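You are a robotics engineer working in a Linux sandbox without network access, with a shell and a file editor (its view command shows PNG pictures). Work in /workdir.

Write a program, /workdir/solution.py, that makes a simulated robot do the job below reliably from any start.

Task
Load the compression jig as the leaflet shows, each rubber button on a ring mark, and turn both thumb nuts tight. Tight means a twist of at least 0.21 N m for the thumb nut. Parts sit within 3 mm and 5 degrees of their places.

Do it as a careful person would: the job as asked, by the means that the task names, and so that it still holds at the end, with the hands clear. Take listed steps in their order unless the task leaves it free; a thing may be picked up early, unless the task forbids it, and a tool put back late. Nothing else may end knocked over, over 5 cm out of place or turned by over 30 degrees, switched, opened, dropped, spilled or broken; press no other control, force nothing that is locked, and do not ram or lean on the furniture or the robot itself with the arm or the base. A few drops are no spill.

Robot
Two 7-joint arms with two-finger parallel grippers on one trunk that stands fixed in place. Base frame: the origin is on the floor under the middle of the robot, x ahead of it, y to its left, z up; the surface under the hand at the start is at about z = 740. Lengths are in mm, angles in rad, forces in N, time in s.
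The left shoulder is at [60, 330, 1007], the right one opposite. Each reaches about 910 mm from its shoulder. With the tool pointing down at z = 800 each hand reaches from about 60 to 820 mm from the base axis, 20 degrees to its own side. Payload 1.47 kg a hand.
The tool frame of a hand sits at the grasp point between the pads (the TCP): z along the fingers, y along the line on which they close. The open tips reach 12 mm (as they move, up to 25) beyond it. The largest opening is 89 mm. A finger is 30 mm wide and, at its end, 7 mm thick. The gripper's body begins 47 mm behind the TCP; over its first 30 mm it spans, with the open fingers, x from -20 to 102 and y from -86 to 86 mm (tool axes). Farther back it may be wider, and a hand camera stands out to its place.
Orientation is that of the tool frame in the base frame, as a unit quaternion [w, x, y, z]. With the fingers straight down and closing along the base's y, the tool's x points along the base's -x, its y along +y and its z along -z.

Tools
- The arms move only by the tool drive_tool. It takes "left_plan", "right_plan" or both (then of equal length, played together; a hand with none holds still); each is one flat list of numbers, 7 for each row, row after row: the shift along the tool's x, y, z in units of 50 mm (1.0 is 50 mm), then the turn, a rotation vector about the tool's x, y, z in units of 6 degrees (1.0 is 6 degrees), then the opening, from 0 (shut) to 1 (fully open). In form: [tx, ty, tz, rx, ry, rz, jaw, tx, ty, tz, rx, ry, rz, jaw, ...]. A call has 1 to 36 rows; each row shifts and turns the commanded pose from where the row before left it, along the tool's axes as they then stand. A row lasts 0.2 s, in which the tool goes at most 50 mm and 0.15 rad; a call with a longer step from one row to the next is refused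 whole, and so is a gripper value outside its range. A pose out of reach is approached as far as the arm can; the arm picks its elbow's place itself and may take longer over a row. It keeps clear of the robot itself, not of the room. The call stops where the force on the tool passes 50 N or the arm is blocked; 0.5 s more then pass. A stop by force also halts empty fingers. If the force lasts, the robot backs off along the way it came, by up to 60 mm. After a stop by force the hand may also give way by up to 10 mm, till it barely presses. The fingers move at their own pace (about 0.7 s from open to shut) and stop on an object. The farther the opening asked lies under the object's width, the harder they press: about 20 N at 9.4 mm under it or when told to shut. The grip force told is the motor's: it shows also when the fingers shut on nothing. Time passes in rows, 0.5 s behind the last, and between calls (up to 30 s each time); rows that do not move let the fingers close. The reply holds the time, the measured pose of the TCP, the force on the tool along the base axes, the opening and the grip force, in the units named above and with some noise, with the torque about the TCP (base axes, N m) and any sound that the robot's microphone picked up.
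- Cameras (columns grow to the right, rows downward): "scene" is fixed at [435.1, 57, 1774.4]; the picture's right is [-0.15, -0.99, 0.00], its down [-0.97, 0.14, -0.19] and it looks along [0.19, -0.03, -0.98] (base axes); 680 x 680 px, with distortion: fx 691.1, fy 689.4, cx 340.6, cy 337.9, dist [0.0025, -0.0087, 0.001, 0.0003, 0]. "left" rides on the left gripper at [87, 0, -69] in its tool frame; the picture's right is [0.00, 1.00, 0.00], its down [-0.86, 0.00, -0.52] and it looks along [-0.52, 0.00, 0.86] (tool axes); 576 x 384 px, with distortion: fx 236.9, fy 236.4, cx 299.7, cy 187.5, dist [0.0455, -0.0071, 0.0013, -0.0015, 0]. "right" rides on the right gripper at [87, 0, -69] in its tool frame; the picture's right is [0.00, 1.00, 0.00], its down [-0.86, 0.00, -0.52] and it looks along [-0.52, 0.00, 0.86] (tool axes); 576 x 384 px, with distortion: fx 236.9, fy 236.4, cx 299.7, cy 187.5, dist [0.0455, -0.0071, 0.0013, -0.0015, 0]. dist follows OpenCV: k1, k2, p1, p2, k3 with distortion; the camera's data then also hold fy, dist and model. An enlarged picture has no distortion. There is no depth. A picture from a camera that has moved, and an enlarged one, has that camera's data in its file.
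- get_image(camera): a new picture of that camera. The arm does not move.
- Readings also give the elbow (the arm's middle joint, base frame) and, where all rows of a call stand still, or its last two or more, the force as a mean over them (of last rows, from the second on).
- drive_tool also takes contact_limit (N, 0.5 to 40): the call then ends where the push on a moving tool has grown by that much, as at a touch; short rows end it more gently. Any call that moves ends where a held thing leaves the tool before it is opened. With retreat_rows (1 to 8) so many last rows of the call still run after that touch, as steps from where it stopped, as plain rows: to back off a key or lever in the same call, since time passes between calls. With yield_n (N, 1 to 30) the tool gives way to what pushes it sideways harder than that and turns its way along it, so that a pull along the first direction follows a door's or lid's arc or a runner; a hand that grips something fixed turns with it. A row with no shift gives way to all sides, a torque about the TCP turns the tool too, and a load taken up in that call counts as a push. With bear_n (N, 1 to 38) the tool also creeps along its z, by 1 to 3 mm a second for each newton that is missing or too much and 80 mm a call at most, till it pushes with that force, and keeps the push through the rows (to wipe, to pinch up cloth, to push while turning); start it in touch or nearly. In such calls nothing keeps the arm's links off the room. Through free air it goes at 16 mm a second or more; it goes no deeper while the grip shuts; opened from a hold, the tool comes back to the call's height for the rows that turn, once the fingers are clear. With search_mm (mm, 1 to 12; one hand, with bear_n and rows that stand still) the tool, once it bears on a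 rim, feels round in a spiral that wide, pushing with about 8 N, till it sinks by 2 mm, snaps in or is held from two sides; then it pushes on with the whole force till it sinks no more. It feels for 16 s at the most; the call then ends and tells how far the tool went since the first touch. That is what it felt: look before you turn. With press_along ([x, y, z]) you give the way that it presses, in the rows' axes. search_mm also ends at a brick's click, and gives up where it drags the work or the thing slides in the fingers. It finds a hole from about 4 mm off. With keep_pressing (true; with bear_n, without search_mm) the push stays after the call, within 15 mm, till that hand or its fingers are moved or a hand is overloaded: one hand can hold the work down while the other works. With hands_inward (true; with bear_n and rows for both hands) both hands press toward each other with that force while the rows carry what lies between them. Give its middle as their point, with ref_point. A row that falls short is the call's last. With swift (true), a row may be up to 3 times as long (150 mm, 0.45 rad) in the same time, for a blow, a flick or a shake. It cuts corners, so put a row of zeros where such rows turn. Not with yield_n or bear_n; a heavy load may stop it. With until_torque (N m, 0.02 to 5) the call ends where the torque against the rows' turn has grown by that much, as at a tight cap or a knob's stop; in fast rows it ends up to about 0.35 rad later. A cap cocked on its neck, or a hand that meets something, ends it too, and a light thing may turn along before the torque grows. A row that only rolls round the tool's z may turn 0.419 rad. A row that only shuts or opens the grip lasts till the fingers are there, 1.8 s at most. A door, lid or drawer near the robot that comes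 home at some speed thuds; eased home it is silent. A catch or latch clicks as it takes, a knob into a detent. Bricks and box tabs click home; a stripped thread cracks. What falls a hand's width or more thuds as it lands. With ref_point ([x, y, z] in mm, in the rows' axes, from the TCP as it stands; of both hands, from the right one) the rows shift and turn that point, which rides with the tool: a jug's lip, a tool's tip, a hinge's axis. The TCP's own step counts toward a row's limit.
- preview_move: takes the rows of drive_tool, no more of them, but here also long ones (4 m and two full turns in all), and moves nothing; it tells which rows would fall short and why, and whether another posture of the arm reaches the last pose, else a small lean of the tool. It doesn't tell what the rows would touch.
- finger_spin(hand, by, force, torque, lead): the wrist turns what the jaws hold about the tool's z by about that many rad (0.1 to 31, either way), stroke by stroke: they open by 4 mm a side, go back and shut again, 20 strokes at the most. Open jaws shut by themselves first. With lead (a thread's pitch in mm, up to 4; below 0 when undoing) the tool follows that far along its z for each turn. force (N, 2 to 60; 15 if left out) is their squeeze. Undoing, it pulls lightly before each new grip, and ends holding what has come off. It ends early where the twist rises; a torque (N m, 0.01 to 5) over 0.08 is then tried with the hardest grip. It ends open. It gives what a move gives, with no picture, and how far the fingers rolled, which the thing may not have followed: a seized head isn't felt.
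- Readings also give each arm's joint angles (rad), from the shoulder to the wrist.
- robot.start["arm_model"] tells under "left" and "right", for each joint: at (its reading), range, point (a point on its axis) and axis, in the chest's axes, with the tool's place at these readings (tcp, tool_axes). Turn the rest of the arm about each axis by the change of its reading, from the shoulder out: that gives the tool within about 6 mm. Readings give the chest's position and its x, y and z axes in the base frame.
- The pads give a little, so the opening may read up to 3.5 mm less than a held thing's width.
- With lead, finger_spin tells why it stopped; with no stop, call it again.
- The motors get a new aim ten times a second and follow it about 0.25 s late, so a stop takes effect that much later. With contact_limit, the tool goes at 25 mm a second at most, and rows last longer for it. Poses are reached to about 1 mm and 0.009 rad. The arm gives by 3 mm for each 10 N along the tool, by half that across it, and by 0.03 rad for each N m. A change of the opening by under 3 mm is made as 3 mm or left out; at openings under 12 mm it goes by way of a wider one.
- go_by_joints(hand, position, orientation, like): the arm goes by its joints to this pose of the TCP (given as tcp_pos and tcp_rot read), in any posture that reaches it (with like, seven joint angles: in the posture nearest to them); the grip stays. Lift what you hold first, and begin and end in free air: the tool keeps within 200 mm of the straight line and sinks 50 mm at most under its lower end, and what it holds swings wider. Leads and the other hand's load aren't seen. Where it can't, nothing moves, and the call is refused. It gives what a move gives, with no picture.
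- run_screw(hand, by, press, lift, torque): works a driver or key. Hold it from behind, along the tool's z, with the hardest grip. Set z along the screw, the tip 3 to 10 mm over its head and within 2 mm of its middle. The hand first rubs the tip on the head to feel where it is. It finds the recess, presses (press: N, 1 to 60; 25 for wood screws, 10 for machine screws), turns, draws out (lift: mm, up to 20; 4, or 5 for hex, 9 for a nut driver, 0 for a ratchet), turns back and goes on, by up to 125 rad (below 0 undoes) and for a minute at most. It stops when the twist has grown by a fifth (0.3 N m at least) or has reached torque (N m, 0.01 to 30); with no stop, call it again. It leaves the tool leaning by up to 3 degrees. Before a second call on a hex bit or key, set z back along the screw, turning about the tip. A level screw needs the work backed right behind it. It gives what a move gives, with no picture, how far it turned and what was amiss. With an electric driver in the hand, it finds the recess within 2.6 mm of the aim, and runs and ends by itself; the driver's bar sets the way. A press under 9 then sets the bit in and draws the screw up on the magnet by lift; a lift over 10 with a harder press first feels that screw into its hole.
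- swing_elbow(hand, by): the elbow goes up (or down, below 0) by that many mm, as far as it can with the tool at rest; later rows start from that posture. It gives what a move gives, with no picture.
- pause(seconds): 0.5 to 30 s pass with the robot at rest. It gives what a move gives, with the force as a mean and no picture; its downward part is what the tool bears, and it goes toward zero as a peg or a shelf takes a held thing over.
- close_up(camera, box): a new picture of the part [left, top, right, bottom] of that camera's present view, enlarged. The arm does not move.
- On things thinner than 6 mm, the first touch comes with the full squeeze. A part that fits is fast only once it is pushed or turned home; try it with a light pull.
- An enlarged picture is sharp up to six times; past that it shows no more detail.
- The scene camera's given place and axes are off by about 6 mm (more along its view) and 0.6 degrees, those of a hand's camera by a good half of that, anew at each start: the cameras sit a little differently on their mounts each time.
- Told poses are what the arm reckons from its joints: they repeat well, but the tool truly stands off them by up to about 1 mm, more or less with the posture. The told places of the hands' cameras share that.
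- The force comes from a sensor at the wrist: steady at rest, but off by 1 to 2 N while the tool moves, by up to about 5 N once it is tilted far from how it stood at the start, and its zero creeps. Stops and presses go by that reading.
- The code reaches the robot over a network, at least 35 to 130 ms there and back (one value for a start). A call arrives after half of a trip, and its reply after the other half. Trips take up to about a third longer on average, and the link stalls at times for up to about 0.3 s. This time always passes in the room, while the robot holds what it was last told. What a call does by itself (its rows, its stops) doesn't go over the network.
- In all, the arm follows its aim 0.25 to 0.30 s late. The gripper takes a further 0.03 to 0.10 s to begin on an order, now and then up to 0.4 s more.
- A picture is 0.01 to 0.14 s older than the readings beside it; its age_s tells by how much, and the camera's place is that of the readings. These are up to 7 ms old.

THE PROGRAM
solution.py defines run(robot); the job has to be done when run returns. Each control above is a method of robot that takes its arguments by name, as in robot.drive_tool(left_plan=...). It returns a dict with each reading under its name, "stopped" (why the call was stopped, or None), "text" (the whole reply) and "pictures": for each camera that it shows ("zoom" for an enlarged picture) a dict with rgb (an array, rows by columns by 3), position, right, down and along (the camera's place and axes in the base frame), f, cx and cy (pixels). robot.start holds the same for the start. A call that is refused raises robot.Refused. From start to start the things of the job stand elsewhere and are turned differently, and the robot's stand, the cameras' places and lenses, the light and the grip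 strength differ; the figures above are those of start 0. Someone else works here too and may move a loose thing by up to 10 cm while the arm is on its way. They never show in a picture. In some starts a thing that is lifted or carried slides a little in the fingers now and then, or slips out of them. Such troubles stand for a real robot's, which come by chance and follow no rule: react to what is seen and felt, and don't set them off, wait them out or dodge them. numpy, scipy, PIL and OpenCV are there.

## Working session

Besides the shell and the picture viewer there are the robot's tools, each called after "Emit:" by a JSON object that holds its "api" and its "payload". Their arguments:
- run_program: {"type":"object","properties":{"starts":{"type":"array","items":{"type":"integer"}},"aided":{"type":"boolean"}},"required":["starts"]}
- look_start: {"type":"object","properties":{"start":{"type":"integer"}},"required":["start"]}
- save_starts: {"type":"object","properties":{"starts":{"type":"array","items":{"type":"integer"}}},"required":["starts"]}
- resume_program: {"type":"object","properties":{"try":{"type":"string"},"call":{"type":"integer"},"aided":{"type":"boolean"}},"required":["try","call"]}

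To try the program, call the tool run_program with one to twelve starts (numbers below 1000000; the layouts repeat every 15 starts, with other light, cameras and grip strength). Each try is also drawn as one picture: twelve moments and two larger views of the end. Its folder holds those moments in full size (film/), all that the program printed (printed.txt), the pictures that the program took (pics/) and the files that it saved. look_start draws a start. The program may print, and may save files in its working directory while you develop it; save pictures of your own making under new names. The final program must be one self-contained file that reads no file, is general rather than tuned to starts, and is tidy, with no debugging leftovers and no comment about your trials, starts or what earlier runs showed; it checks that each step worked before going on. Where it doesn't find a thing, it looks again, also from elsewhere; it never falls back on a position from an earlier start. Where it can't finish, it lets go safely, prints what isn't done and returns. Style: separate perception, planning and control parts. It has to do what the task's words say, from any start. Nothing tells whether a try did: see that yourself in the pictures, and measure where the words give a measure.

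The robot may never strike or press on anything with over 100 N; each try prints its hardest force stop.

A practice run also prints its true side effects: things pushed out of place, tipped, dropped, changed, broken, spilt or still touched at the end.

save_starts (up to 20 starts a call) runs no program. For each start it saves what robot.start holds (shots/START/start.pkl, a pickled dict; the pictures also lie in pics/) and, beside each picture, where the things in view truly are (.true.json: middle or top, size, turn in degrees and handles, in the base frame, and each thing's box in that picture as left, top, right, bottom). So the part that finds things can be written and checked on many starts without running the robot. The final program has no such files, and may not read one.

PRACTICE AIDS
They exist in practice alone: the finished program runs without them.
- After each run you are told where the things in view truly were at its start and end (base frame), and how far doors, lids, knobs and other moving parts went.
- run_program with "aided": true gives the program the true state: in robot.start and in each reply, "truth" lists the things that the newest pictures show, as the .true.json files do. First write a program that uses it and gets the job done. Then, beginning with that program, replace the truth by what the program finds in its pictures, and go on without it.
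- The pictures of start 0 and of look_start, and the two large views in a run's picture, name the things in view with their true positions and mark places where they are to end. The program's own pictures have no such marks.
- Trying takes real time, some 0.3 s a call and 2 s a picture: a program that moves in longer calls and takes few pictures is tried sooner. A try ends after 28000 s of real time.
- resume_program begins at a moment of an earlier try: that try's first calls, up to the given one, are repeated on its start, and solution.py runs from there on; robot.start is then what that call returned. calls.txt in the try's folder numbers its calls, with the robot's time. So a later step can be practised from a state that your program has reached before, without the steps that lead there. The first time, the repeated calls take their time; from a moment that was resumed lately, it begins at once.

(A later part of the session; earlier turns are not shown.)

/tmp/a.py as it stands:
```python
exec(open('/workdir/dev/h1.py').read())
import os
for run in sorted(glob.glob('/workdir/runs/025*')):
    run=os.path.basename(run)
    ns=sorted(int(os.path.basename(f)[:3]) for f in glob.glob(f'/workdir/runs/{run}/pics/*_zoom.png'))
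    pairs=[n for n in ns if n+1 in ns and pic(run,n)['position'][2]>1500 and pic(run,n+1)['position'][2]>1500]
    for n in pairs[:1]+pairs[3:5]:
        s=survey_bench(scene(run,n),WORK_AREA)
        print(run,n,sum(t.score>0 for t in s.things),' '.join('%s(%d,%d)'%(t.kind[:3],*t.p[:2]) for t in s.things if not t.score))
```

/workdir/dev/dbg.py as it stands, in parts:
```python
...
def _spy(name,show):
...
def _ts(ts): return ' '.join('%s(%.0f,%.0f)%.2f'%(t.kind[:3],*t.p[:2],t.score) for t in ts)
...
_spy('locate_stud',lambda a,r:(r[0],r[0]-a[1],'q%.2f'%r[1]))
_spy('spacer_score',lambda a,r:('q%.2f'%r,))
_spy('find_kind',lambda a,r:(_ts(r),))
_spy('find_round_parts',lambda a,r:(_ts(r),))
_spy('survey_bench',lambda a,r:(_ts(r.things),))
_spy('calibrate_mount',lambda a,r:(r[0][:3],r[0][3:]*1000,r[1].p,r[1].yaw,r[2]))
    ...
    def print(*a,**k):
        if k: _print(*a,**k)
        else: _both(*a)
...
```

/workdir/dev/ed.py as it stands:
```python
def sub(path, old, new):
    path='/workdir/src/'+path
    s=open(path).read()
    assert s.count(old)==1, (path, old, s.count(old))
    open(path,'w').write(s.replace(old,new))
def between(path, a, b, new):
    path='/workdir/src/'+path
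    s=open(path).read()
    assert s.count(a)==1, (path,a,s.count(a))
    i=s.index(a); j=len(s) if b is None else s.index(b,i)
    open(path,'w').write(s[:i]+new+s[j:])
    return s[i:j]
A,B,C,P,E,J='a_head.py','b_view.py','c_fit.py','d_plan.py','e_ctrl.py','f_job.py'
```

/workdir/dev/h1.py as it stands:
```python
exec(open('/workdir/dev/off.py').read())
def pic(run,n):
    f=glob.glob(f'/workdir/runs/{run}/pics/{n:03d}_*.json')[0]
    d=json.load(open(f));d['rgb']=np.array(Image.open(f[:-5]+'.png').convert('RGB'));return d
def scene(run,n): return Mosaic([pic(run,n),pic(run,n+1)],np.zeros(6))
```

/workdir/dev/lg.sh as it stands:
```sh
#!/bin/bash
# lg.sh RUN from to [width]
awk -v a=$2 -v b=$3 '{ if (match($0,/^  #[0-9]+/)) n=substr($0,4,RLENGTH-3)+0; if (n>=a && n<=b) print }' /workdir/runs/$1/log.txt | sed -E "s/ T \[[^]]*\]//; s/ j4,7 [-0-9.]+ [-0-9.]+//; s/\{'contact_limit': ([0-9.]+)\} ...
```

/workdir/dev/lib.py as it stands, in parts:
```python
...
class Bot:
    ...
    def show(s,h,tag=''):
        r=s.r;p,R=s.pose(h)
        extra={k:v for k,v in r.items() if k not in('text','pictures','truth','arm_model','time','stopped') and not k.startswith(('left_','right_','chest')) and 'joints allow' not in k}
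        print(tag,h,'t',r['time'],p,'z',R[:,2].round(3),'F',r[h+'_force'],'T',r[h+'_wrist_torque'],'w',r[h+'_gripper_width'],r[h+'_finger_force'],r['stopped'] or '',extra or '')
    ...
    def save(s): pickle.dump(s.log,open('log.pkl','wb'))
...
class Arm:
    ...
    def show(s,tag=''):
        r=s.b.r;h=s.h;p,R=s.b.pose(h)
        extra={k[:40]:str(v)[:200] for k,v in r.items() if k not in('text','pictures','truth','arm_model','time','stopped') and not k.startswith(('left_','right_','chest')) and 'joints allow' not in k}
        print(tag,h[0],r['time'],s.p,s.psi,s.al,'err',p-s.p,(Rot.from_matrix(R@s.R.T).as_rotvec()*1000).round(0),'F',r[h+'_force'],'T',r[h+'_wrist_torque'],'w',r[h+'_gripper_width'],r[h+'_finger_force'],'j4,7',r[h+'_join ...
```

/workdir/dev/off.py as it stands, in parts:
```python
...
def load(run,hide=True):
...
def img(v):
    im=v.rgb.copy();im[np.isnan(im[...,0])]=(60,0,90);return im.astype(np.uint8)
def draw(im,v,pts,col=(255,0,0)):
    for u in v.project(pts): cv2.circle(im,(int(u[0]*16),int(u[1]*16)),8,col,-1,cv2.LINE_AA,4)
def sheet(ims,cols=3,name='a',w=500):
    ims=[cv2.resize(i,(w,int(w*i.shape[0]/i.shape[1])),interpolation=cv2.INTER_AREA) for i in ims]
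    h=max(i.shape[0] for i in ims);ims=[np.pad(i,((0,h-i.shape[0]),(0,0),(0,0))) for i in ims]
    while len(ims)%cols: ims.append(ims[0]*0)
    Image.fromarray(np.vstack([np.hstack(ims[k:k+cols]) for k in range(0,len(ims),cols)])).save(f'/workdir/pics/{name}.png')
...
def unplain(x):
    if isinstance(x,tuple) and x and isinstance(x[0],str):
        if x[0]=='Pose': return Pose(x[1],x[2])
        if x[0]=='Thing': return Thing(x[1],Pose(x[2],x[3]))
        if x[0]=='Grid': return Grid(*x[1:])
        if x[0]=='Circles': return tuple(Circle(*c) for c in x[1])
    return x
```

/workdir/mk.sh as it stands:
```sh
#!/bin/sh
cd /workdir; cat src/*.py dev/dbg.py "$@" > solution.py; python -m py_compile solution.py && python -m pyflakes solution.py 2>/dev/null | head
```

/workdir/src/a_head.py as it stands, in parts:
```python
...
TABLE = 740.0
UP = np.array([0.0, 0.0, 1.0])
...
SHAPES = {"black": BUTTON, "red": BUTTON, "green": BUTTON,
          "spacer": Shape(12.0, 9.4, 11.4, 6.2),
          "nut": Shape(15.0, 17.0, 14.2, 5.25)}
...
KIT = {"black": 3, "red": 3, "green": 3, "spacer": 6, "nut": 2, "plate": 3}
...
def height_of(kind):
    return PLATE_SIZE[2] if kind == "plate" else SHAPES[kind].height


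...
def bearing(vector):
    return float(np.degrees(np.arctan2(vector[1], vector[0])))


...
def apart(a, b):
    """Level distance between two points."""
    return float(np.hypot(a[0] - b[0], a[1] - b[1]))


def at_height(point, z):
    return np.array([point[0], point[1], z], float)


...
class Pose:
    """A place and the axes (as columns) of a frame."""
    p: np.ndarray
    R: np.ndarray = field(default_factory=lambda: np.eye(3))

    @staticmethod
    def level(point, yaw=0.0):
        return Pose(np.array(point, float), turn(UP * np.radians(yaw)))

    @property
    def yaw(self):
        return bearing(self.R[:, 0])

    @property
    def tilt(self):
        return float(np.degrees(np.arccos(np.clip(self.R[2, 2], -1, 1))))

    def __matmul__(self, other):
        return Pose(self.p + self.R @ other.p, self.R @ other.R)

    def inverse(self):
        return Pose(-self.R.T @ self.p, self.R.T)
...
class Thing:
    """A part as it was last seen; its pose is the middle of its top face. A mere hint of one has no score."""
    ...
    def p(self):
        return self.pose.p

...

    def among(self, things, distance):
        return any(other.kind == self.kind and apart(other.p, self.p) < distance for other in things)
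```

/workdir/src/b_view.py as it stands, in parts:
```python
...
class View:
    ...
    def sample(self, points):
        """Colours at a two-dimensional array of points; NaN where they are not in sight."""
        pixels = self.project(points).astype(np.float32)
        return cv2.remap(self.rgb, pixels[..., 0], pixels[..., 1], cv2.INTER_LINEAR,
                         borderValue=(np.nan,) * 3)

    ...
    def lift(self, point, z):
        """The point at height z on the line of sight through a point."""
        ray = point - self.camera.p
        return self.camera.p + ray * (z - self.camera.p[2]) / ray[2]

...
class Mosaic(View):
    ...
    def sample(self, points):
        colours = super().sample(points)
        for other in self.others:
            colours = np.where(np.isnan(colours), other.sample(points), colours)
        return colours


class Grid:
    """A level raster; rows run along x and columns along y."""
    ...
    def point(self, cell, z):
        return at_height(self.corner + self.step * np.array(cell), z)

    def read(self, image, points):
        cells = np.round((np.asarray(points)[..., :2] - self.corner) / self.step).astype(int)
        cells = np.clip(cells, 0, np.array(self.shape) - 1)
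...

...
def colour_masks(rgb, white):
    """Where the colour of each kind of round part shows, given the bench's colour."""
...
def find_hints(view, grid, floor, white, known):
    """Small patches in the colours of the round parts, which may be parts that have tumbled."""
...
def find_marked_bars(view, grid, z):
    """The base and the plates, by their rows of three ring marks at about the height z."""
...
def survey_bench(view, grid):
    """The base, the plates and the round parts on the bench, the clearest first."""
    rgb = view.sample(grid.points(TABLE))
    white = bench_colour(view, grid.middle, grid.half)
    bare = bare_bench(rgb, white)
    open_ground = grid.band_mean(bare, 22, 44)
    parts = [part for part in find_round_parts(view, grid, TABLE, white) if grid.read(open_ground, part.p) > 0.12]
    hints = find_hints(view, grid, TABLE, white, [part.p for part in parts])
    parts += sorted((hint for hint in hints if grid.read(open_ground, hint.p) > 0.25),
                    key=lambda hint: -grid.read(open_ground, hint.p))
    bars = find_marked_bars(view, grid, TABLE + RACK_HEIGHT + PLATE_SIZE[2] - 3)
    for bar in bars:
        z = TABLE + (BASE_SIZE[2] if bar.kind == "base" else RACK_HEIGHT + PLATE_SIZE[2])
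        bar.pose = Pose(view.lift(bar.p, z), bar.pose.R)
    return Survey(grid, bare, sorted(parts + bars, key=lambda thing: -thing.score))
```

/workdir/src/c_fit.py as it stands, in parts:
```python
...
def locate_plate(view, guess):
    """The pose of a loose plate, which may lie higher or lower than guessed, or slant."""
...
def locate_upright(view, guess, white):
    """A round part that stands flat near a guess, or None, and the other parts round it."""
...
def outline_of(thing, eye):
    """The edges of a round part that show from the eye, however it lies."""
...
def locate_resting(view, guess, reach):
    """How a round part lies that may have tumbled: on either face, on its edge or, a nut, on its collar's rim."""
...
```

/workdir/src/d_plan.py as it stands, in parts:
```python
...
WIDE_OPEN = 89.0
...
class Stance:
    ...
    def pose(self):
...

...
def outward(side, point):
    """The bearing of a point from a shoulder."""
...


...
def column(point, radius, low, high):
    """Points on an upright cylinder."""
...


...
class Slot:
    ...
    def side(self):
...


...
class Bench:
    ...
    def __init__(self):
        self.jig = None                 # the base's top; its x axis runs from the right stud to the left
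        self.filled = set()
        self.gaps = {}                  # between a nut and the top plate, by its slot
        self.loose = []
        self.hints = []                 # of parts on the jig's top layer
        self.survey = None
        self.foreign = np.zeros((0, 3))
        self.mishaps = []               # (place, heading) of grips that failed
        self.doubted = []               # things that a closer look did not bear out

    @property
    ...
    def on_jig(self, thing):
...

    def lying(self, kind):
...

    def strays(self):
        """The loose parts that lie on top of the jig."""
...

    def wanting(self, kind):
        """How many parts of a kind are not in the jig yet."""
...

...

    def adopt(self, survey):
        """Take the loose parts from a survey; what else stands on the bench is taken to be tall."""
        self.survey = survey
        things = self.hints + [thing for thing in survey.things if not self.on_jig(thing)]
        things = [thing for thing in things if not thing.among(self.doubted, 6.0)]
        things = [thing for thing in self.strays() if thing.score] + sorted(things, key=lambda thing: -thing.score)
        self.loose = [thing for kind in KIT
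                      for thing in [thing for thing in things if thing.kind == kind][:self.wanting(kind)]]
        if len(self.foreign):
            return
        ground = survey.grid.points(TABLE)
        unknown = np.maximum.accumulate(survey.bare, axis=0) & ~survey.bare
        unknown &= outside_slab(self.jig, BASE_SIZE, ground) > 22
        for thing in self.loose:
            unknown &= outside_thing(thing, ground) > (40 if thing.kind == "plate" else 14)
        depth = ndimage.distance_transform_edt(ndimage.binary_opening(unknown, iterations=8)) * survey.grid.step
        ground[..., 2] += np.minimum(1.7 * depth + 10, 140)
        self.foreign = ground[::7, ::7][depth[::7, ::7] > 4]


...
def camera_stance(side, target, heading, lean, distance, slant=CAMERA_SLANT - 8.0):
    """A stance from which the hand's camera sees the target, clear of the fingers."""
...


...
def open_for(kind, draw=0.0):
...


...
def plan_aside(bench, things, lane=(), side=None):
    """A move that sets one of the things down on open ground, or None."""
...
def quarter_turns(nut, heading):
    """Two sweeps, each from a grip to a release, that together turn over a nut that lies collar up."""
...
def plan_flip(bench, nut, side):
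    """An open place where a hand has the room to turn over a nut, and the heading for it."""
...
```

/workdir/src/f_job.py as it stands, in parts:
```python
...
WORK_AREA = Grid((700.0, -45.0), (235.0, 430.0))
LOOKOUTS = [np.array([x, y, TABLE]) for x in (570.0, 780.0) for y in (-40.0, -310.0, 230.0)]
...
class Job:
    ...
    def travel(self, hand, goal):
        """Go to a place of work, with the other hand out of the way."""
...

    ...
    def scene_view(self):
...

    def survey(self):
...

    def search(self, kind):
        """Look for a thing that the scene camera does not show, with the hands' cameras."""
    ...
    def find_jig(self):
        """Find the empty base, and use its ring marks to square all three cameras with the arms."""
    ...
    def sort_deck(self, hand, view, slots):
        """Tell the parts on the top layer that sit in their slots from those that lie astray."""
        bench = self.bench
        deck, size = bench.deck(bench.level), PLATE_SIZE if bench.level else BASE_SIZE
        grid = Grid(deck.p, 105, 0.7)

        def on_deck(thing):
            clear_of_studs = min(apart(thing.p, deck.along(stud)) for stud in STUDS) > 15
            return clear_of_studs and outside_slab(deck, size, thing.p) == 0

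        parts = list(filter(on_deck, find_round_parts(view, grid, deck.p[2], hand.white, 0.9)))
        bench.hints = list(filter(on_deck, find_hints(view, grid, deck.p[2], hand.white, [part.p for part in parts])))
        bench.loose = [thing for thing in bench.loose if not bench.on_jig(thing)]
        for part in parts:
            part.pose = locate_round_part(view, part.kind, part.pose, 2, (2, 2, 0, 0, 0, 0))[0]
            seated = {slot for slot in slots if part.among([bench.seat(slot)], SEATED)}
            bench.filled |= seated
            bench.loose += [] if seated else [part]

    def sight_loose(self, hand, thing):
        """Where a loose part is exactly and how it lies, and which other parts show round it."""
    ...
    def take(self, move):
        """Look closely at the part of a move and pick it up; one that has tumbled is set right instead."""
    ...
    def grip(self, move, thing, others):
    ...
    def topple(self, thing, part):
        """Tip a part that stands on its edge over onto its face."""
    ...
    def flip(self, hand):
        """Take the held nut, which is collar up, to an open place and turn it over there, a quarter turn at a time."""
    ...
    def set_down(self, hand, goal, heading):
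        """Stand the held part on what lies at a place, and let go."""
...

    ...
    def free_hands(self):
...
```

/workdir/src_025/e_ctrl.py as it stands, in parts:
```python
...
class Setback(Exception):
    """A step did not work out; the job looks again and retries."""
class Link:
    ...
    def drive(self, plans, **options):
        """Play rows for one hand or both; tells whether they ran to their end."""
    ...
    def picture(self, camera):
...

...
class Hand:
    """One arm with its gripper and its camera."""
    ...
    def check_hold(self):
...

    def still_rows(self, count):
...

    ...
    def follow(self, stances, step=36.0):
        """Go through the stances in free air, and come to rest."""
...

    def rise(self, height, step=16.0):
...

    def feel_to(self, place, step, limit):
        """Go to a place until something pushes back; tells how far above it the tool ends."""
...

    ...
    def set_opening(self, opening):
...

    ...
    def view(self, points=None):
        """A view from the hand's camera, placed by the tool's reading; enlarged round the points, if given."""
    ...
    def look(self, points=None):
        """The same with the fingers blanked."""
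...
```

```bash
cd /workdir; cat > /tmp/p4.py <<'EOF'
exec(open('/workdir/dev/ed.py').read())
between(B,'def find_hints(','def find_marked_bars(','''def find_hints(view, grid, floor, white, known):
    """Small patches in the colours of the round parts, beside the known places: perhaps parts that have tumbled."""
    points = grid.points(floor + 14)
    unknown = np.ones(grid.shape, bool)
    for place in known:
        unknown &= np.linalg.norm((points - place)[..., :2], axis=-1) > 20
    hints = []
    for kind, mask in colour_masks(view.sample(points), white).items():
        labels = ndimage.label(ndimage.binary_opening(mask & unknown, iterations=int(3 / grid.step)))[0]
        for label, box in enumerate(ndimage.find_objects(labels), 1):
            cells = np.argwhere(labels[box] == label) + [side.start for side in box]
            if len(cells) * grid.step ** 2 > 120 and np.ptp(cells, axis=0).max() * grid.step < 48:
                hints.append(Thing(kind, Pose(grid.point(cells.mean(0), floor + height_of(kind))), 0.0))
    return hints


''')
EOF
python /tmp/p4.py && ./mk.sh; python /tmp/a.py | cut -c1-200
```

```text
025_start4005 4 23 bla(843,378) spa(601,-434) spa(757,-423) spa(544,316) red(567,-435)
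025_start4011 4 23 spa(600,145) spa(677,135) spa(754,126) bla(818,369) spa(701,-94) spa(796,247)
025_start4011 106 21 spa(599,144) nut(584,287) spa(677,135) spa(910,-345) spa(754,126) spa(472,358) bla(818,370) spa(643,296) spa(790,231)
025_start4011 124 21 spa(598,145) spa(677,135) spa(913,-403) spa(911,-351) spa(755,126) spa(476,358) bla(818,369)
025_start4022 4 22 gre(697,-341) red(664,-91) bla(804,-264) spa(673,-14) gre(729,-247) red(620,-194) gre(737,-168) spa(573,4) red(557,-203) bla(765,-315) spa(533,188) bla(570,-47) nut(618,291) spa(611
025_start4022 94 20 spa(926,-298) red(674,-167) gre(697,-341) spa(562,-432) bla(804,-263) red(620,-194) spa(622,54) gre(729,-247) spa(573,4) gre(738,-168) red(557,-202) spa(712,77) bla(766,-315) spa(5
025_start4022 146 18 gre(697,-341) red(674,-166) bla(864,-267) red(620,-194) gre(729,-247) spa(925,-298) spa(573,4) spa(551,320) bla(765,-315) red(557,-203) spa(533,188) gre(738,-168) spa(674,-64) spa
025_start4023 4 24 spa(582,-438) red(585,-452) bla(863,371)
025_start4024 4 23 red(932,-343) red(573,-469) spa(691,125) spa(763,134) spa(577,136) spa(850,-10) spa(615,269)
025_start4024 95 21 red(932,-341) red(573,-469) spa(924,-362) spa(561,264) spa(612,114) spa(764,135) spa(576,138) spa(782,163)
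025_start4024 445 5 red(932,-340) red(573,-469) spa(851,-5)
025_start4029 4 22 spa(929,-301) spa(660,268) bla(868,369) spa(842,17) spa(604,264)
025_start4029 394 2 spa(730,-106) spa(930,-301) bla(868,369) spa(844,27)
025_start4031 4 21 spa(928,-365) spa(688,-131) bla(545,90) spa(819,-468) bla(624,90) spa(693,276) spa(731,204) spa(730,174) spa(718,261) bla(734,-469)
025_start4031 108 19 spa(928,-374) spa(930,-417) spa(596,-145) bla(546,90) spa(819,-468) bla(625,90) bla(704,89) bla(731,-471)
025_start4031 464 2 spa(546,-173) spa(819,-468) bla(729,-469)
025_start4034 4 22 spa(926,-351) red(574,-460) spa(671,112) spa(557,128) spa(591,103) spa(747,121) spa(597,-466) bla(827,365) spa(762,160)
025_start4034 294 10 spa(538,-95) spa(926,-356) red(574,-460) spa(590,103) spa(557,128) spa(601,-465) spa(747,82) bla(828,365)
025_start4034 325 8 spa(538,-95) spa(926,-356) red(574,-460) spa(591,103) nut(545,238) spa(557,128) spa(597,-466) spa(747,82) spa(473,187) spa(474,-222) bla(828,365)
```

```bash
cd /workdir; cat > /tmp/b.py <<'EOF'
exec(open('/workdir/dev/h1.py').read())
v=scene('025_start4022',4)
s=survey_bench(v,WORK_AREA)
print(' '.join('%s(%d,%d)%.1f'%(t.kind[:3],*t.p[:2],t.score) for t in s.things[:34]))
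rgb=v.sample(WORK_AREA.points(TABLE+14))
Image.fromarray(np.nan_to_num(rgb).astype(np.uint8)[::-1,::-1].copy()).save('/workdir/pics/a.png')
EOF
python /tmp/b.py
```

```text
red(567,-225)1.0 red(631,-216)1.0 gre(741,-270)0.9 gre(750,-190)0.9 red(676,-112)0.9 gre(708,-365)0.9 bla(818,-286)0.9 bla(581,-69)0.9 nut(538,-151)0.9 bla(778,-338)0.9 nut(602,-122)0.9 red(570,-458)0.8 spa(686,-34)0.8 bas(757,-17)0.8 spa(634,36)0.7 spa(536,-5)0.7 spa(584,-16)0.7 spa(597,96)0.7 spa(682,77)0.7 pla(727,220)0.6 pla(567,244)0.6 pla(647,232)0.6 gre(697,-341)0.0 red(664,-91)0.0 bla(804,-264)0.0 spa(673,-14)0.0 gre(729,-247)0.0 red(620,-194)0.0 gre(737,-168)0.0 spa(573,4)0.0 red(557,-203)0.0 bla(765,-315)0.0 spa(533,188)0.0 bla(570,-47)0.0
```

View /workdir/pics/a.png

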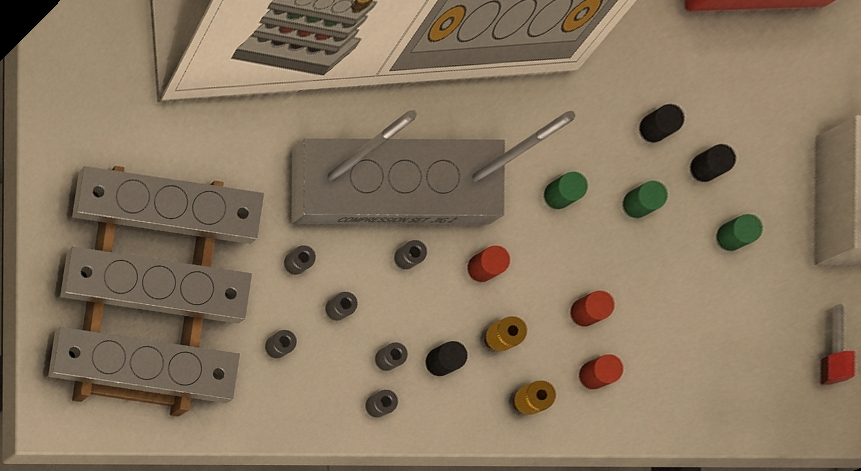

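```bash
cd /workdir; cat > /tmp/p4.py <<'EOF'
exec(open('/workdir/dev/ed.py').read())
sub(B,'''    for place in known:
        unknown &= np.linalg.norm((points - place)[..., :2], axis=-1) > 20
''','''    for part, z in product(known, (floor, floor + 14)):
        unknown &= np.linalg.norm(points - view.lift(at_height(part.p, z), floor + 14), axis=-1) > 20
''')
sub(B,'beside the known places: perhaps parts that have tumbled','beside the known ones: perhaps parts that have tumbled')
sub(B,'white, [part.p for part in parts])','white, parts)')
sub(J,'hand.white, [part.p for part in parts])','hand.white, parts)')
EOF
python /tmp/p4.py; python /tmp/a.py | grep 4022| cut -c1-160
cat > dev/x4.py <<'EOF'

# drop experiment: tumble parts on the table, then let the job set them right
def _truth(self,tag):
    self.link.picture('scene')
    t=self.link.readings.get('truth') or []
    print(tag,' | '.join('%s %s t%s y%s'%(x['name'][:12],list(map(int,x['centre'])),x.get('tilt'),x.get('yaw')) for x in t if abs(x.get('tilt') or 0)>8 and any(k in x['name'] for k in('button','spacer','nut'))))
def _tumble(self,kind,quarters):
    b=self.bench
    for thing in sorted(b.lying(kind),key=lambda t:t.p[0]):
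        if thing.score and not any(apart(thing.p,u)<25 for u in _used) and (move:=plan_aside(b,[thing])): break
    else: return
    hand=self.take(move)
    spot,heading=plan_flip(b,hand.load,hand.side)
    if not spot: self.set_down(hand,self.origin,self.origin.pose.yaw);return
    heading+=np.random.uniform(-25,25)
    self.set_down(hand,spot,heading);_used.append(spot.p)
    hand.opening=open_for(kind)
    sweeps=quarter_turns(spot,heading)[:quarters]
    for sweep in sweeps:
        hand.follow(sweep[-2:0:-1],10.0);hand.feel_to(sweep[0].p,2.5,3.0);hand.set_opening(0.0)
        hand.follow(sweep[1:-1],8.0);hand.feel_to(sweep[-1].p-UP*5,1.5,3.0);hand.set_opening(open_for(kind))
    hand.rise(30.0)
_used=[]
def _work(self):
    self.find_jig();b=self.bench
    for kind,q in (('nut',2),('nut',1),('spacer',1),('red',1),('black',1)):
        try: _tumble(self,kind,q)
        except Setback as s: print('tumble',kind,s);self.free_hands()
        self.survey();_truth(self,'made '+kind)
        todo=[t for t in b.lying(kind) if not t.score or apart(t.p,_used[-1])<30]
        print('todo',[(t.kind,t.p.round(),round(t.score,2)) for t in todo])
        for k in range(3):
            todo=sorted(b.lying(kind),key=lambda t:apart(t.p,_used[-1])-1000*(not t.score))
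            move=plan_aside(b,todo[:1])
            if not move: print('no move');break
            try:
                hand=self.take(move);self.set_down(hand,self.origin,self.origin.pose.yaw);print('flat');break
            except Setback as s: print('Setback',s);self.free_hands()
            if len(b.loose)and b.loose[-1].kind==kind and 'turned over' in str(_last[0]): _used.append(b.loose[-1].p)
            self.survey();_truth(self,'then')
    return True
_last=[None]
_sb=Setback.__init__
def _sbi(self,*a): _sb(self,*a);_last[0]=a
Setback.__init__=_sbi
Job.work=_work
EOF
python - <<'EOF'
s=open('/workdir/dev/dbg.py').read()
s=s.replace("_spy('spacer_score'","_spy('locate_resting',lambda a,r:(r.kind,r.p,'tilt %.0f yaw %.0f q%.2f'%(r.pose.tilt,bearing(r.pose.R[:,2]),r.score)))\n_spy('locate_upright',lambda a,r:(_ts([r[0]] if r[0] else []),'|',_ts(r[1])))\n_spy('find_hints',lambda a,r:(_ts(r),))\n_spy('spacer_score'")
s=s.replace("_spy('survey_bench',lambda a,r:(_ts(r.things),))","_spy('survey_bench',lambda a,r:(_ts([t for t in r.things if t.score]+[t for t in r.things if not t.score][:3]),))")
open('/workdir/dev/dbg.py','w').write(s)
EOF
./mk.sh dev/x4.py
```

```text
025_start4022 4 22 spa(605,-444) spa(533,188) nut(618,291) spa(611,174)
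025_start4022 94 20 spa(926,-298) spa(712,77) spa(533,188) spa(604,-444) spa(712,30)
025_start4022 146 18 spa(925,-298) spa(551,320) spa(605,-444) spa(533,188) spa(674,-64) spa(674,-1) nut(619,291)
```

Emit:
{"api": "run_program", "payload": {"starts": [4034,4022], "aided": true}}

```text
start 4034: the program ran to its end; ended at 540 s after 298 calls; force stops 0; side effects: none; picture: runs/029_start4034/film.png
truly, at the start (base frame, mm): jig base middle [758.0, -15.0, 785.0], turned -90.0 degrees; rubber button middle [642.0, -178.0, 746.0], turned -104.0 degrees; rubber button middle [698.0, -254.0, 746.0], turned -84.0 degrees; rubber button middle [853.0, -293.0, 746.0], turned -52.0 degrees; spacer ring middle [524.0, 47.0, 745.0], turned -112.0 degrees; spacer ring middle [657.0, 60.0, 745.0], turned -70.0 degrees; steel plate middle [578.0, 202.0, 758.0], turned -84.0 degrees; rubber button middle [572.0, -231.0, 746.0], turned -107.0 degrees; rubber button middle [747.0, -322.0, 746.0], turned -66.0 degrees; rubber button middle [750.0, -154.0, 746.0], turned -100.0 degrees; spacer ring middle [611.0, 70.0, 745.0], turned -103.0 degrees; spacer ring middle [687.0, -56.0, 745.0], turned -79.0 degrees; steel plate middle [658.0, 210.0, 758.0], turned -84.0 degrees; rubber button middle [641.0, -344.0, 746.0], turned -60.0 degrees; rubber button middle [694.0, -202.0, 746.0], turned -101.0 degrees; rubber button middle [749.0, -227.0, 746.0], turned -100.0 degrees
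truly, at the end (base frame, mm): jig base middle [758.0, -15.0, 785.0], turned -90.0 degrees; rubber button middle [614.0, -229.0, 746.0], turned -57.0 degrees; rubber button middle [698.0, -254.0, 746.0], turned -84.0 degrees; rubber button middle [853.0, -293.0, 746.0], turned -52.0 degrees; spacer ring middle [563.0, 29.0, 745.0], turned -40.0 degrees; spacer ring middle [657.0, 60.0, 745.0], turned -70.0 degrees; steel plate middle [578.0, 202.0, 758.0], turned -84.0 degrees; rubber button middle [527.0, -238.0, 746.0], turned -81.0 degrees; rubber button middle [747.0, -322.0, 746.0], turned -66.0 degrees; rubber button middle [750.0, -154.0, 746.0], turned -100.0 degrees; spacer ring middle [611.0, 70.0, 745.0], turned -103.0 degrees; spacer ring middle [687.0, -56.0, 745.0], turned -79.0 degrees; steel plate middle [658.0, 210.0, 758.0], turned -84.0 degrees; rubber button middle [641.0, -344.0, 746.0], turned -60.0 degrees; rubber button middle [694.0, -202.0, 746.0], turned -101.0 degrees; spacer ring middle [535.0, -90.0, 745.0], turned -55.0 degrees
#56 made nut 
#56 todo [('nut', array([584., -61., 757.]), 0.98)]
#82 Setback the nut lay collar up and has been turned over
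#86 then 
#99 flat
#123 made nut 
#123 todo [('nut', array([ 593., -155.,  757.]), 0.0)]
#132 Setback the nut part stood on its edge and has been tipped over
#137 then 
#150 flat
#173 made spacer spacer ring [548, 25, 751] t90 y-76.0
#173 todo [('spacer', array([550.,  22., 749.]), 0.0)]
#182 Setback the spacer part stood on its edge and has been tipped over
#187 then 
#199 flat
#223 made red spacer ring [563, 29, 745] t180 y-40.0 | rubber butto [544, -227, 754] t91 y-55.0
#223 todo [('red', array([ 546., -225.,  752.]), 0.0)]
#232 Setback the red part stood on its edge and has been tipped over
#237 then spacer ring [563, 29, 745] t180 y-40.0
#249 flat
#272 made black rubber butto [625, -210, 754] t91 y-28.0 | spacer ring [563, 29, 745] t180 y-40.0
#272 todo [('black', array([ 627., -208.,  752.]), 0.0)]
#281 Setback the black part stood on its edge and has been tipped over
#286 then spacer ring [563, 29, 745] t180 y-40.0
#298 flat
real 427 s, cpu 45 s

start 4022: the program ran to its end; ended at 414 s after 223 calls; force stops 0; side effects: none; picture: runs/029_start4022/film.png
truly, at the start (base frame, mm): jig base middle [758.0, -15.0, 785.0], turned -90.0 degrees; rubber button middle [583.0, -69.0, 746.0], turned -63.0 degrees; rubber button middle [820.0, -284.0, 746.0], turned -75.0 degrees; rubber button middle [781.0, -336.0, 746.0], turned -68.0 degrees; spacer ring middle [682.0, 78.0, 745.0], turned -72.0 degrees; spacer ring middle [688.0, -34.0, 745.0], turned -80.0 degrees; steel plate middle [569.0, 245.0, 758.0], turned -98.0 degrees; rubber button middle [634.0, -215.0, 746.0], turned -96.0 degrees; rubber button middle [570.0, -225.0, 746.0], turned -109.0 degrees; rubber button middle [678.0, -111.0, 746.0], turned -91.0 degrees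; spacer ring middle [598.0, 97.0, 745.0], turned -97.0 degrees; spacer ring middle [636.0, 36.0, 745.0], turned -102.0 degrees; steel plate middle [648.0, 233.0, 758.0], turned -98.0 degrees; rubber button middle [711.0, -363.0, 746.0], turned -96.0 degrees; rubber button middle [752.0, -188.0, 746.0], turned -54.0 degrees; rubber button middle [744.0, -268.0, 746.0], turned -83.0 degrees
truly, at the end (base frame, mm): jig base middle [758.0, -15.0, 785.0], turned -90.0 degrees; rubber button middle [528.0, -25.0, 746.0], turned -108.0 degrees; rubber button middle [820.0, -284.0, 746.0], turned -75.0 degrees; rubber button middle [781.0, -336.0, 746.0], turned -68.0 degrees; spacer ring middle [682.0, 78.0, 745.0], turned -72.0 degrees; spacer ring middle [688.0, -34.0, 745.0], turned -80.0 degrees; steel plate middle [569.0, 245.0, 758.0], turned -98.0 degrees; rubber button middle [635.0, -216.0, 746.0], turned -96.0 degrees; rubber button middle [549.0, -298.0, 754.0], turned -70.0 degrees; rubber button middle [678.0, -111.0, 746.0], turned -91.0 degrees; spacer ring middle [598.0, 97.0, 745.0], turned -97.0 degrees; spacer ring middle [636.0, 36.0, 745.0], turned -102.0 degrees; steel plate middle [648.0, 233.0, 758.0], turned -98.0 degrees; rubber button middle [711.0, -363.0, 746.0], turned -96.0 degrees; rubber button middle [752.0, -188.0, 746.0], turned -54.0 degrees; rubber button middle [744.0, -268.0, 746.0], turned -83.0 degrees
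#56 made nut 
#56 todo [('nut', array([ 527., -102.,  757.]), 0.79)]
#60 Setback the nut part is no longer where it was
#64 then 
#64 no move
#88 made nut 
#88 todo [('nut', array([620., 293., 757.]), 0.0)]
#88 no move
#111 made spacer 
#111 todo [('spacer', array([530.,  44., 749.]), 0.0)]
#121 Setback the spacer part stood on its edge and has been tipped over
#126 then 
#138 flat
#161 made red rubber butto [549, -298, 754] t91 y-70.0
#161 todo []
#173 flat
#197 made black rubber butto [530, -46, 754] t91 y-172.0 | rubber butto [549, -298, 754] t91 y-70.0
#197 todo [('black', array([527., -39., 752.]), 0.75)]
#206 Setback the black part stood on its edge and has been tipped over
#211 then rubber butto [549, -298, 754] t91 y-70.0
#223 flat
real 330 s, cpu 36 s
```

```bash
cd /workdir; dev/lg.sh 029_start4022 53 64 330 | grep -v '^ #.* n[0-9]'; grep -n 'survey_bench' runs/029_start4022/log.txt | sed -E 's/(bla|gre|pla|bas|spa)\([^)]*\)0\.[1-9][0-9] //g' | cut -c1-260; grep -h locate_resting runs/029*/log.txt
```

```text
 = survey_bench red(568,-224)0.95 gre(742,-268)0.95 gre(751,-188)0.95 gre(709,-363)0.95 red(632,-215)0.95 bla(581,-68)0.94 red(677,-110)0.93 bla(819,-285)0.92 bla(778,-336)0.91 nut(603,-121)0.91 nut(527,-102)0.79 spa(687,-32)0.77 spa(636,36)0.75 red(571,-457)0.75 spa(584,-13)0.74 pla(569,246)0.73 spa(683,78)0.72 bas(758,-16)0.72
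!! made nut 
!! todo [('nut', array([527., -102., 757.]), 0.79)]
 = plan_aside l nut(527,-102)>(537,53) l0 h-40/-30 d0 r14.3/13.2
 #59 look l f237
 = upright | bla(583,-71)0.92 nut(540,-125)0.93
 #60 look l f810
 = resting nut [537.03 -123.89 758.13] tilt 47 yaw -72 q0.37
!! Setback the nut part is no longer where it was
 = survey_bench red(568,-224)0.95 gre(751,-188)0.95 gre(742,-268)0.95 gre(709,-363)0.95 red(632,-215)0.95 red(677,-110)0.94 bla(581,-68)0.94 bla(819,-285)0.92 bla(778,-336)0.90 nut(603,-121)0.90 spa(687,-32)0.77 nut(527,-103)0.76 spa(636,36)0.75 pla(569,246)0.74 spa(683,78)0.74 red(570,-456)0.73 bas(758,-16)0.73 spa(584,-13)0.73
!! then 
 = plan_aside None
!! no move
 = plan_aside r nut(603,-121)>(537,93) l0 h20/40 d0 r9.0/20.0
3:    = survey_bench red(567,-225)0.95 red(631,-216)0.95 red(676,-112)0.95 nut(538,-151)0.92 nut(602,-122)0.88 red(570,-458)0.78 spa(606,-445)0.00 spa(534,189)0.00 spa(612,175)0.00
32:    = survey_bench red(632,-215)0.95 red(568,-224)0.95 red(677,-110)0.95 nut(539,-150)0.90 nut(603,-121)0.90 red(571,-457)0.73 spa(552,323)0.00 spa(534,190)0.00 spa(606,-443)0.00
63:    = survey_bench red(568,-224)0.95 red(632,-215)0.95 red(677,-110)0.93 nut(603,-121)0.91 nut(527,-102)0.79 red(571,-457)0.75 spa(607,-443)0.00 spa(535,190)0.00
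75:    = survey_bench red(568,-224)0.95 red(632,-215)0.95 red(677,-110)0.94 nut(603,-121)0.90 nut(527,-103)0.76 red(570,-456)0.73 spa(534,190)0.00 spa(606,-443)0.00 spa(612,175)0.00
103:    = survey_bench red(568,-224)0.95 red(677,-110)0.95 red(632,-215)0.94 nut(527,-102)0.79 red(571,-457)0.74 spa(607,-443)0.00 spa(535,191)0.00 nut(620,293)0.00
130:    = survey_bench red(568,-224)0.95 red(677,-110)0.94 red(632,-215)0.94 nut(527,-103)0.78 red(571,-457)0.76 spa(530,44)0.00 spa(552,322)0.00 spa(534,190)0.00
149:    = survey_bench red(568,-224)0.96 red(677,-110)0.95 red(632,-215)0.95 nut(527,-103)0.78 red(571,-456)0.75 spa(924,-305)0.00 spa(552,322)0.00 spa(534,190)0.00
188:    = survey_bench red(677,-110)0.95 red(632,-215)0.95 nut(527,-102)0.77 red(571,-457)0.74 spa(924,-304)0.00 red(551,-312)0.00 spa(534,190)0.00
229:    = survey_bench red(633,-215)0.95 red(677,-110)0.95 nut(527,-103)0.81 red(570,-456)0.75 spa(926,-297)0.00 spa(922,-338)0.00 bla(536,-61)0.00
247:    = survey_bench red(633,-215)0.95 red(677,-110)0.94 nut(527,-103)0.78 red(571,-457)0.74 spa(925,-298)0.00 spa(539,-271)0.00 spa(534,190)0.00
    = locate_resting nut [ 541.97 -152.02  757.  ] tilt 0 yaw 0 q0.71
    = locate_resting nut [ 537.03 -123.89  758.13] tilt 47 yaw -72 q0.37
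    = locate_resting nut [ 605.77 -123.32  757.  ] tilt 0 yaw 0 q0.70
    = locate_resting spacer [541.28  32.08 752.  ] tilt 90 yaw 36 q0.63
    = locate_resting black [529.19 -39.59 754.5 ] tilt 90 yaw 96 q0.51
    = locate_resting nut [ 569.64 -143.43  757.  ] tilt 0 yaw 0 q0.69
    = locate_resting nut [586.34 -58.49 740.  ] tilt 180 yaw 0 q0.71
    = locate_resting nut [578.7  -34.45 757.  ] tilt 0 yaw 0 q0.71
    = locate_resting nut [ 635.75 -105.47  757.  ] tilt 0 yaw 0 q0.72
    = locate_resting nut [ 598.96 -155.94  755.  ] tilt 90 yaw 0 q0.56
    = locate_resting nut [ 569.91 -153.6   757.  ] tilt 0 yaw 0 q0.68
    = locate_resting spacer [552.37  25.87 752.  ] tilt 90 yaw 12 q0.52
    = locate_resting red [ 550.87 -222.61  754.5 ] tilt 90 yaw 36 q0.77
    = locate_resting black [ 629.59 -204.88  754.5 ] tilt 90 yaw 60 q0.73
```

```bash
cd /workdir; cat > dev/rest.py <<'EOF'
exec(open('/workdir/dev/off.py').read())
ims=[]
for run in sys.argv[1:]:
  for n,v in load(run).items():
    for name,a in v.args:
        if name!='locate_resting': continue
        r=locate_resting(v,unplain(a[0]),a[1]);im=img(v)
        for c in outline_of(r,v.camera.p): draw(im,v,c)
        ims.append(label(im[:,96:480].copy(),'%d t%.0f q%.2f'%(n,r.pose.tilt,r.score)))
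sheet(ims,5,w=270)
EOF
python dev/rest.py 029_start4034 029_start4022
```

```text
(no output)
```

View /workdir/pics/a.png

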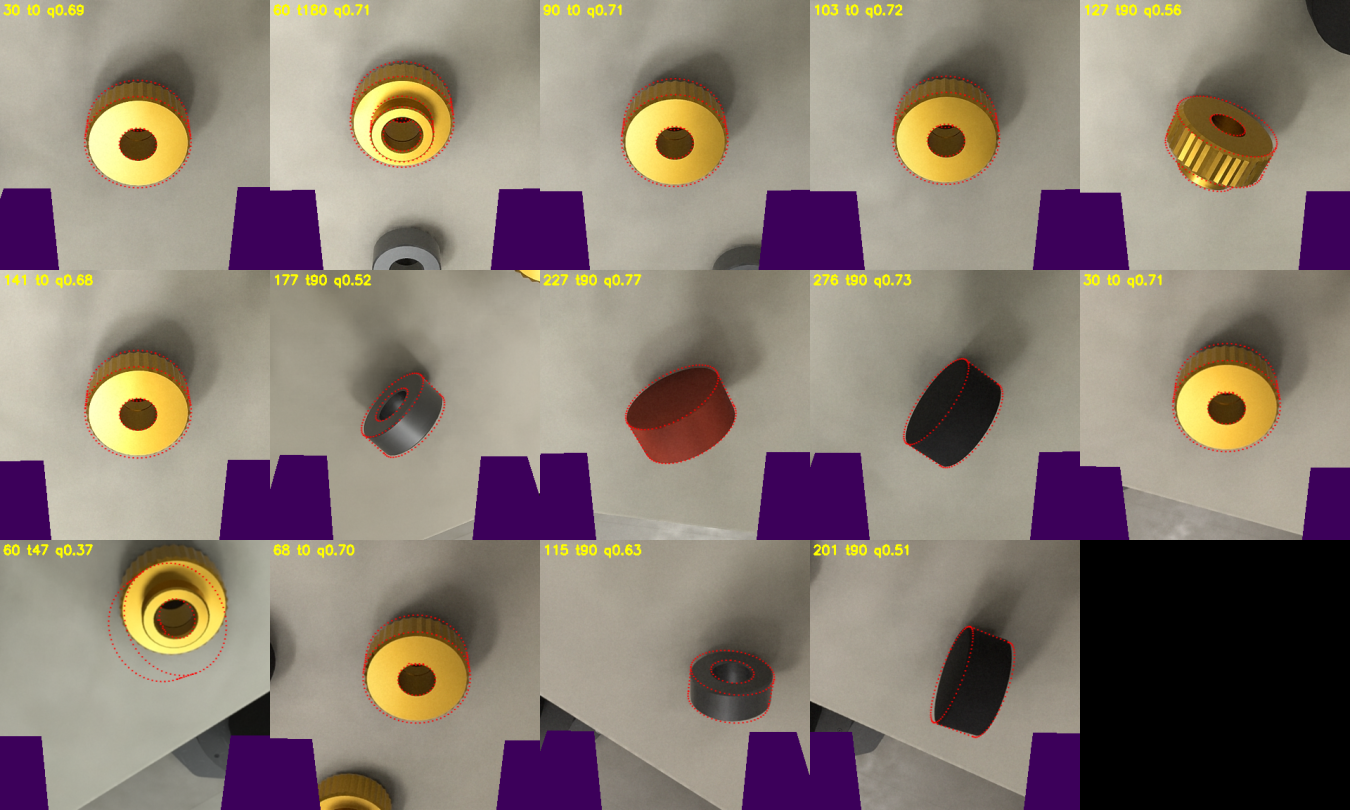

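```bash
cd /workdir; cat > /tmp/p5.py <<'EOF'
exec(open('/workdir/dev/ed.py').read())
sub(B,'''    hints = []
    for kind, mask in colour_masks(view.sample(points), white).items():''','''    longest = 42 * np.linalg.norm(points - view.camera.p, axis=-1) / (view.camera.p[2] - floor)
    hints = []
    for kind, mask in colour_masks(view.sample(points), white).items():''')
sub(B,'''np.ptp(cells, axis=0).max() * grid.step < 48:''','''np.ptp(cells, axis=0).max() * grid.step < longest[box].max():''')
sub(A,'''    def among(self''','''    @property
    def on_edge(self):
        return 30 < self.pose.tilt < 150

    def among(self''')
sub(P,'''        self.doubted = []               # things that a closer look did not bear out
''','''        self.doubted = {}               # things that were not borne out, with what was there instead, if anything
''')
between(P,'    def adopt(self, survey):','''        ground = survey.grid.points(TABLE)
        unknown''','''    def amended(self, thing):
        """A thing as closer looks have shown it, or None."""
        for seen, instead in self.doubted.items():
            thing = instead if thing and thing.among([seen], 6.0) else thing
        return thing

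    def adopt(self, survey):
        """Take the loose parts from a survey, the clearest first."""
        self.survey = survey
        seen = self.hints + [thing for thing in survey.things if not self.on_jig(thing)]
        things = [thing for thing in self.strays() if thing.score]
        things += sorted(filter(None, map(self.amended, seen)), key=lambda thing: -thing.score)
        self.loose = [thing for kind in KIT
                      for thing in [thing for thing in things if thing.kind == kind][:self.wanting(kind)]]

    def take_stock(self, survey):
        """Adopt a survey of the untouched bench: what is over is not of the kit, and is taken to be tall."""
        self.adopt(survey)
        self.doubted.update({thing: None for thing in survey.things
                             if thing not in self.loose and thing.kind in SHAPES and self.jig_is_sure})
''')
EOF
python - <<'EOF'
s=open('/tmp/p5.py').read()
s=s.replace('''        self.doubted.update({thing: None for thing in survey.things
                             if thing not in self.loose and thing.kind in SHAPES and self.jig_is_sure})
''','''        self.doubted.update({thing: None for thing in survey.things if thing.kind in SHAPES and thing not in self.loose})
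''')
s+='''
sub(J,"""        self.bench.adopt(survey)
        for hand""","""        self.bench.take_stock(survey)
        for hand""")
sub(J,"""        self.bench.foreign = np.zeros((0, 3))
        self.survey()
""","""        self.bench.doubted.clear()
        self.bench.take_stock(survey_bench(self.scene_view(), WORK_AREA))
""")
sub(J,"""                self.bench.doubted += [] if sightings else [Thing("base", jig)]
""","""                self.bench.doubted.update({} if sightings else {Thing("base", jig): None})
""")
between(J,"    def search(self","    def find_jig",\'\'\'    def search(self, kind):
        """Look for a thing that the scene camera does not show, with the hands' cameras."""
        bench, doubtful = self.bench, []
        for place in LOOKOUTS:
            hand = self.hands["left" if place[1] > 0 else "right"]
            hand.opening = WIDE_OPEN
            heading = outward(hand.side, place) + 25 * self.variation
            self.travel(hand, camera_stance(hand.side, place, heading, 22, 280, 12))
            for thing in survey_bench(hand.look(), Grid(place, 190)).things:
                if thing.kind == kind and (kind == "base" or not bench.on_jig(thing)):
                    if thing.score and not thing.among(bench.doubted, 15.0):
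                        return thing
                    doubtful.append(thing)
        if not doubtful:
            raise Setback(f"no {kind} part is in sight")
        return max(doubtful, key=lambda thing: thing.score - sum(thing.among([other], 15.0) for other in bench.doubted))

\'\'\')
between(J,"    def sight_loose(self","    def sight_load",\'\'\'    def sight_loose(self, hand, thing):
        """Where a loose part is exactly and how it lies, and which other parts show round it."""
        view = hand.look()
        if thing.kind == "plate":
            pose, share = locate_plate(view, thing.pose)
            found, others = share > 0.45 and Thing("plate", pose), []
        else:
            found, others = locate_upright(view, thing, hand.white)
            if not found or found.score < 0.7 or thing.kind == "nut":
                found = self.sight_tumbled(hand, view, thing, found)
        if found and (found.on_edge or found.kind == "plate" or apart(found.p, thing.p) < 15):
            return found, others
        self.bench.doubted[thing] = found and Thing(thing.kind, Pose(at_height(found.p, thing.p[2])), thing.score)
        raise Setback(f"the {thing.kind} part is not where it seemed to be")

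    def sight_tumbled(self, hand, view, thing, upright):
        """Take an enlarged look at a part that may not stand as it should; None if it does not show."""
        known = [other for other in self.bench.loose if other is not thing and other.kind != "plate"]
        hints = [hint for hint in find_hints(view, Grid(thing.p, 70), thing.floor, hand.white, known)
                 if hint.among([thing], 40.0)]
        guess = upright or min(hints, key=lambda hint: apart(hint.p, thing.p), default=thing)
        part = locate_resting(hand.look(column(guess.p, 38, guess.floor, guess.floor + 30)), guess, 16)
        return part if part.score > 0.42 and (part.pose.tilt > 20 or not upright) else upright

\'\'\')
sub(J,"""        if thing.pose.tilt > 160:
            self.grip(move, Thing(kind, Pose(at_height(thing.p, move.thing.p[2]))), others)
            self.flip(hand)
            raise Setback("the nut lay collar up and has been turned over")
        if thing.pose.tilt > 30:
            self.topple(move.thing, thing)
            raise Setback(f"the {kind} part stood on its edge and has been tipped over")
""","""        if thing.on_edge:
            self.topple(move.thing, thing)
            raise Setback(f"the {kind} part stood on its edge and has been tipped over")
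        if thing.pose.tilt > 90:
            self.grip(move, Thing(kind, Pose(at_height(thing.p, move.thing.p[2]))), others)
            self.flip(hand)
            raise Setback("the nut lay collar up and has been turned over")
""")
'''
open('/tmp/p5.py','w').write(s)
EOF
python /tmp/p5.py && sed -i 's/self.find_jig();b=self.bench/self.find_jig();b=self.bench;np.random.seed(1)/; s/uniform(-25,25)/uniform(-45,45)/' dev/x4.py && ./mk.sh dev/x4.py; grep -n "foreign" src/*.py
```

```text
src/d_plan.py:183:        self.foreign = np.zeros((0, 3))
src/d_plan.py:218:        parts = [self.foreign] + [thing_points(thing) for thing in self.loose if thing is not without]
src/d_plan.py:251:        self.foreign = ground[::7, ::7][depth[::7, ::7] > 4]
src/d_plan.py:528:    plates = np.concatenate([thing_points(plate) for plate in bench.lying("plate")] + [bench.foreign])
```

```bash
cd /workdir; cat > dev/x5.py <<'EOF'

# fault injection: let go of the held part at random moments of a carry
_follow0=Hand.follow
_rng=np.random.default_rng()
_drops=[0]
def _follow(self,stances,step=36.0):
    if self.held and _drops[0]<9 and _rng.random()<(0.10 if len(stances)<3 else 0.25):
        rows=self.rows(stances,step)+self.still_rows(2)
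        k=int(_rng.integers(0,max(len(rows)-3,1)));_drops[0]+=1
        rows=[list(r) for r in rows[:k+3]]
        for r in rows[k:]: r[6]=(self.width+9)/WIDE_OPEN
        kind=self.held.kind
        self.link.drive({self.side:rows})
        self.set_opening(0.0)
        self.link.picture('scene')
        t=self.link.readings.get('truth') or []
        print('DROP',kind,self.load.p.round(),' | '.join('%s %s t%s'%(x['name'][:7],list(map(int,x['centre'])),x.get('tilt')) for x in t if 8<abs(x.get('tilt') or 0)<172 and any(k in x['name'] for k in('button','spacer','nut','steel'))))
        self.check_hold()
    return _follow0(self,stances,step)
Hand.follow=_follow
EOF
./mk.sh dev/x5.py
```

```text
(no output)
```

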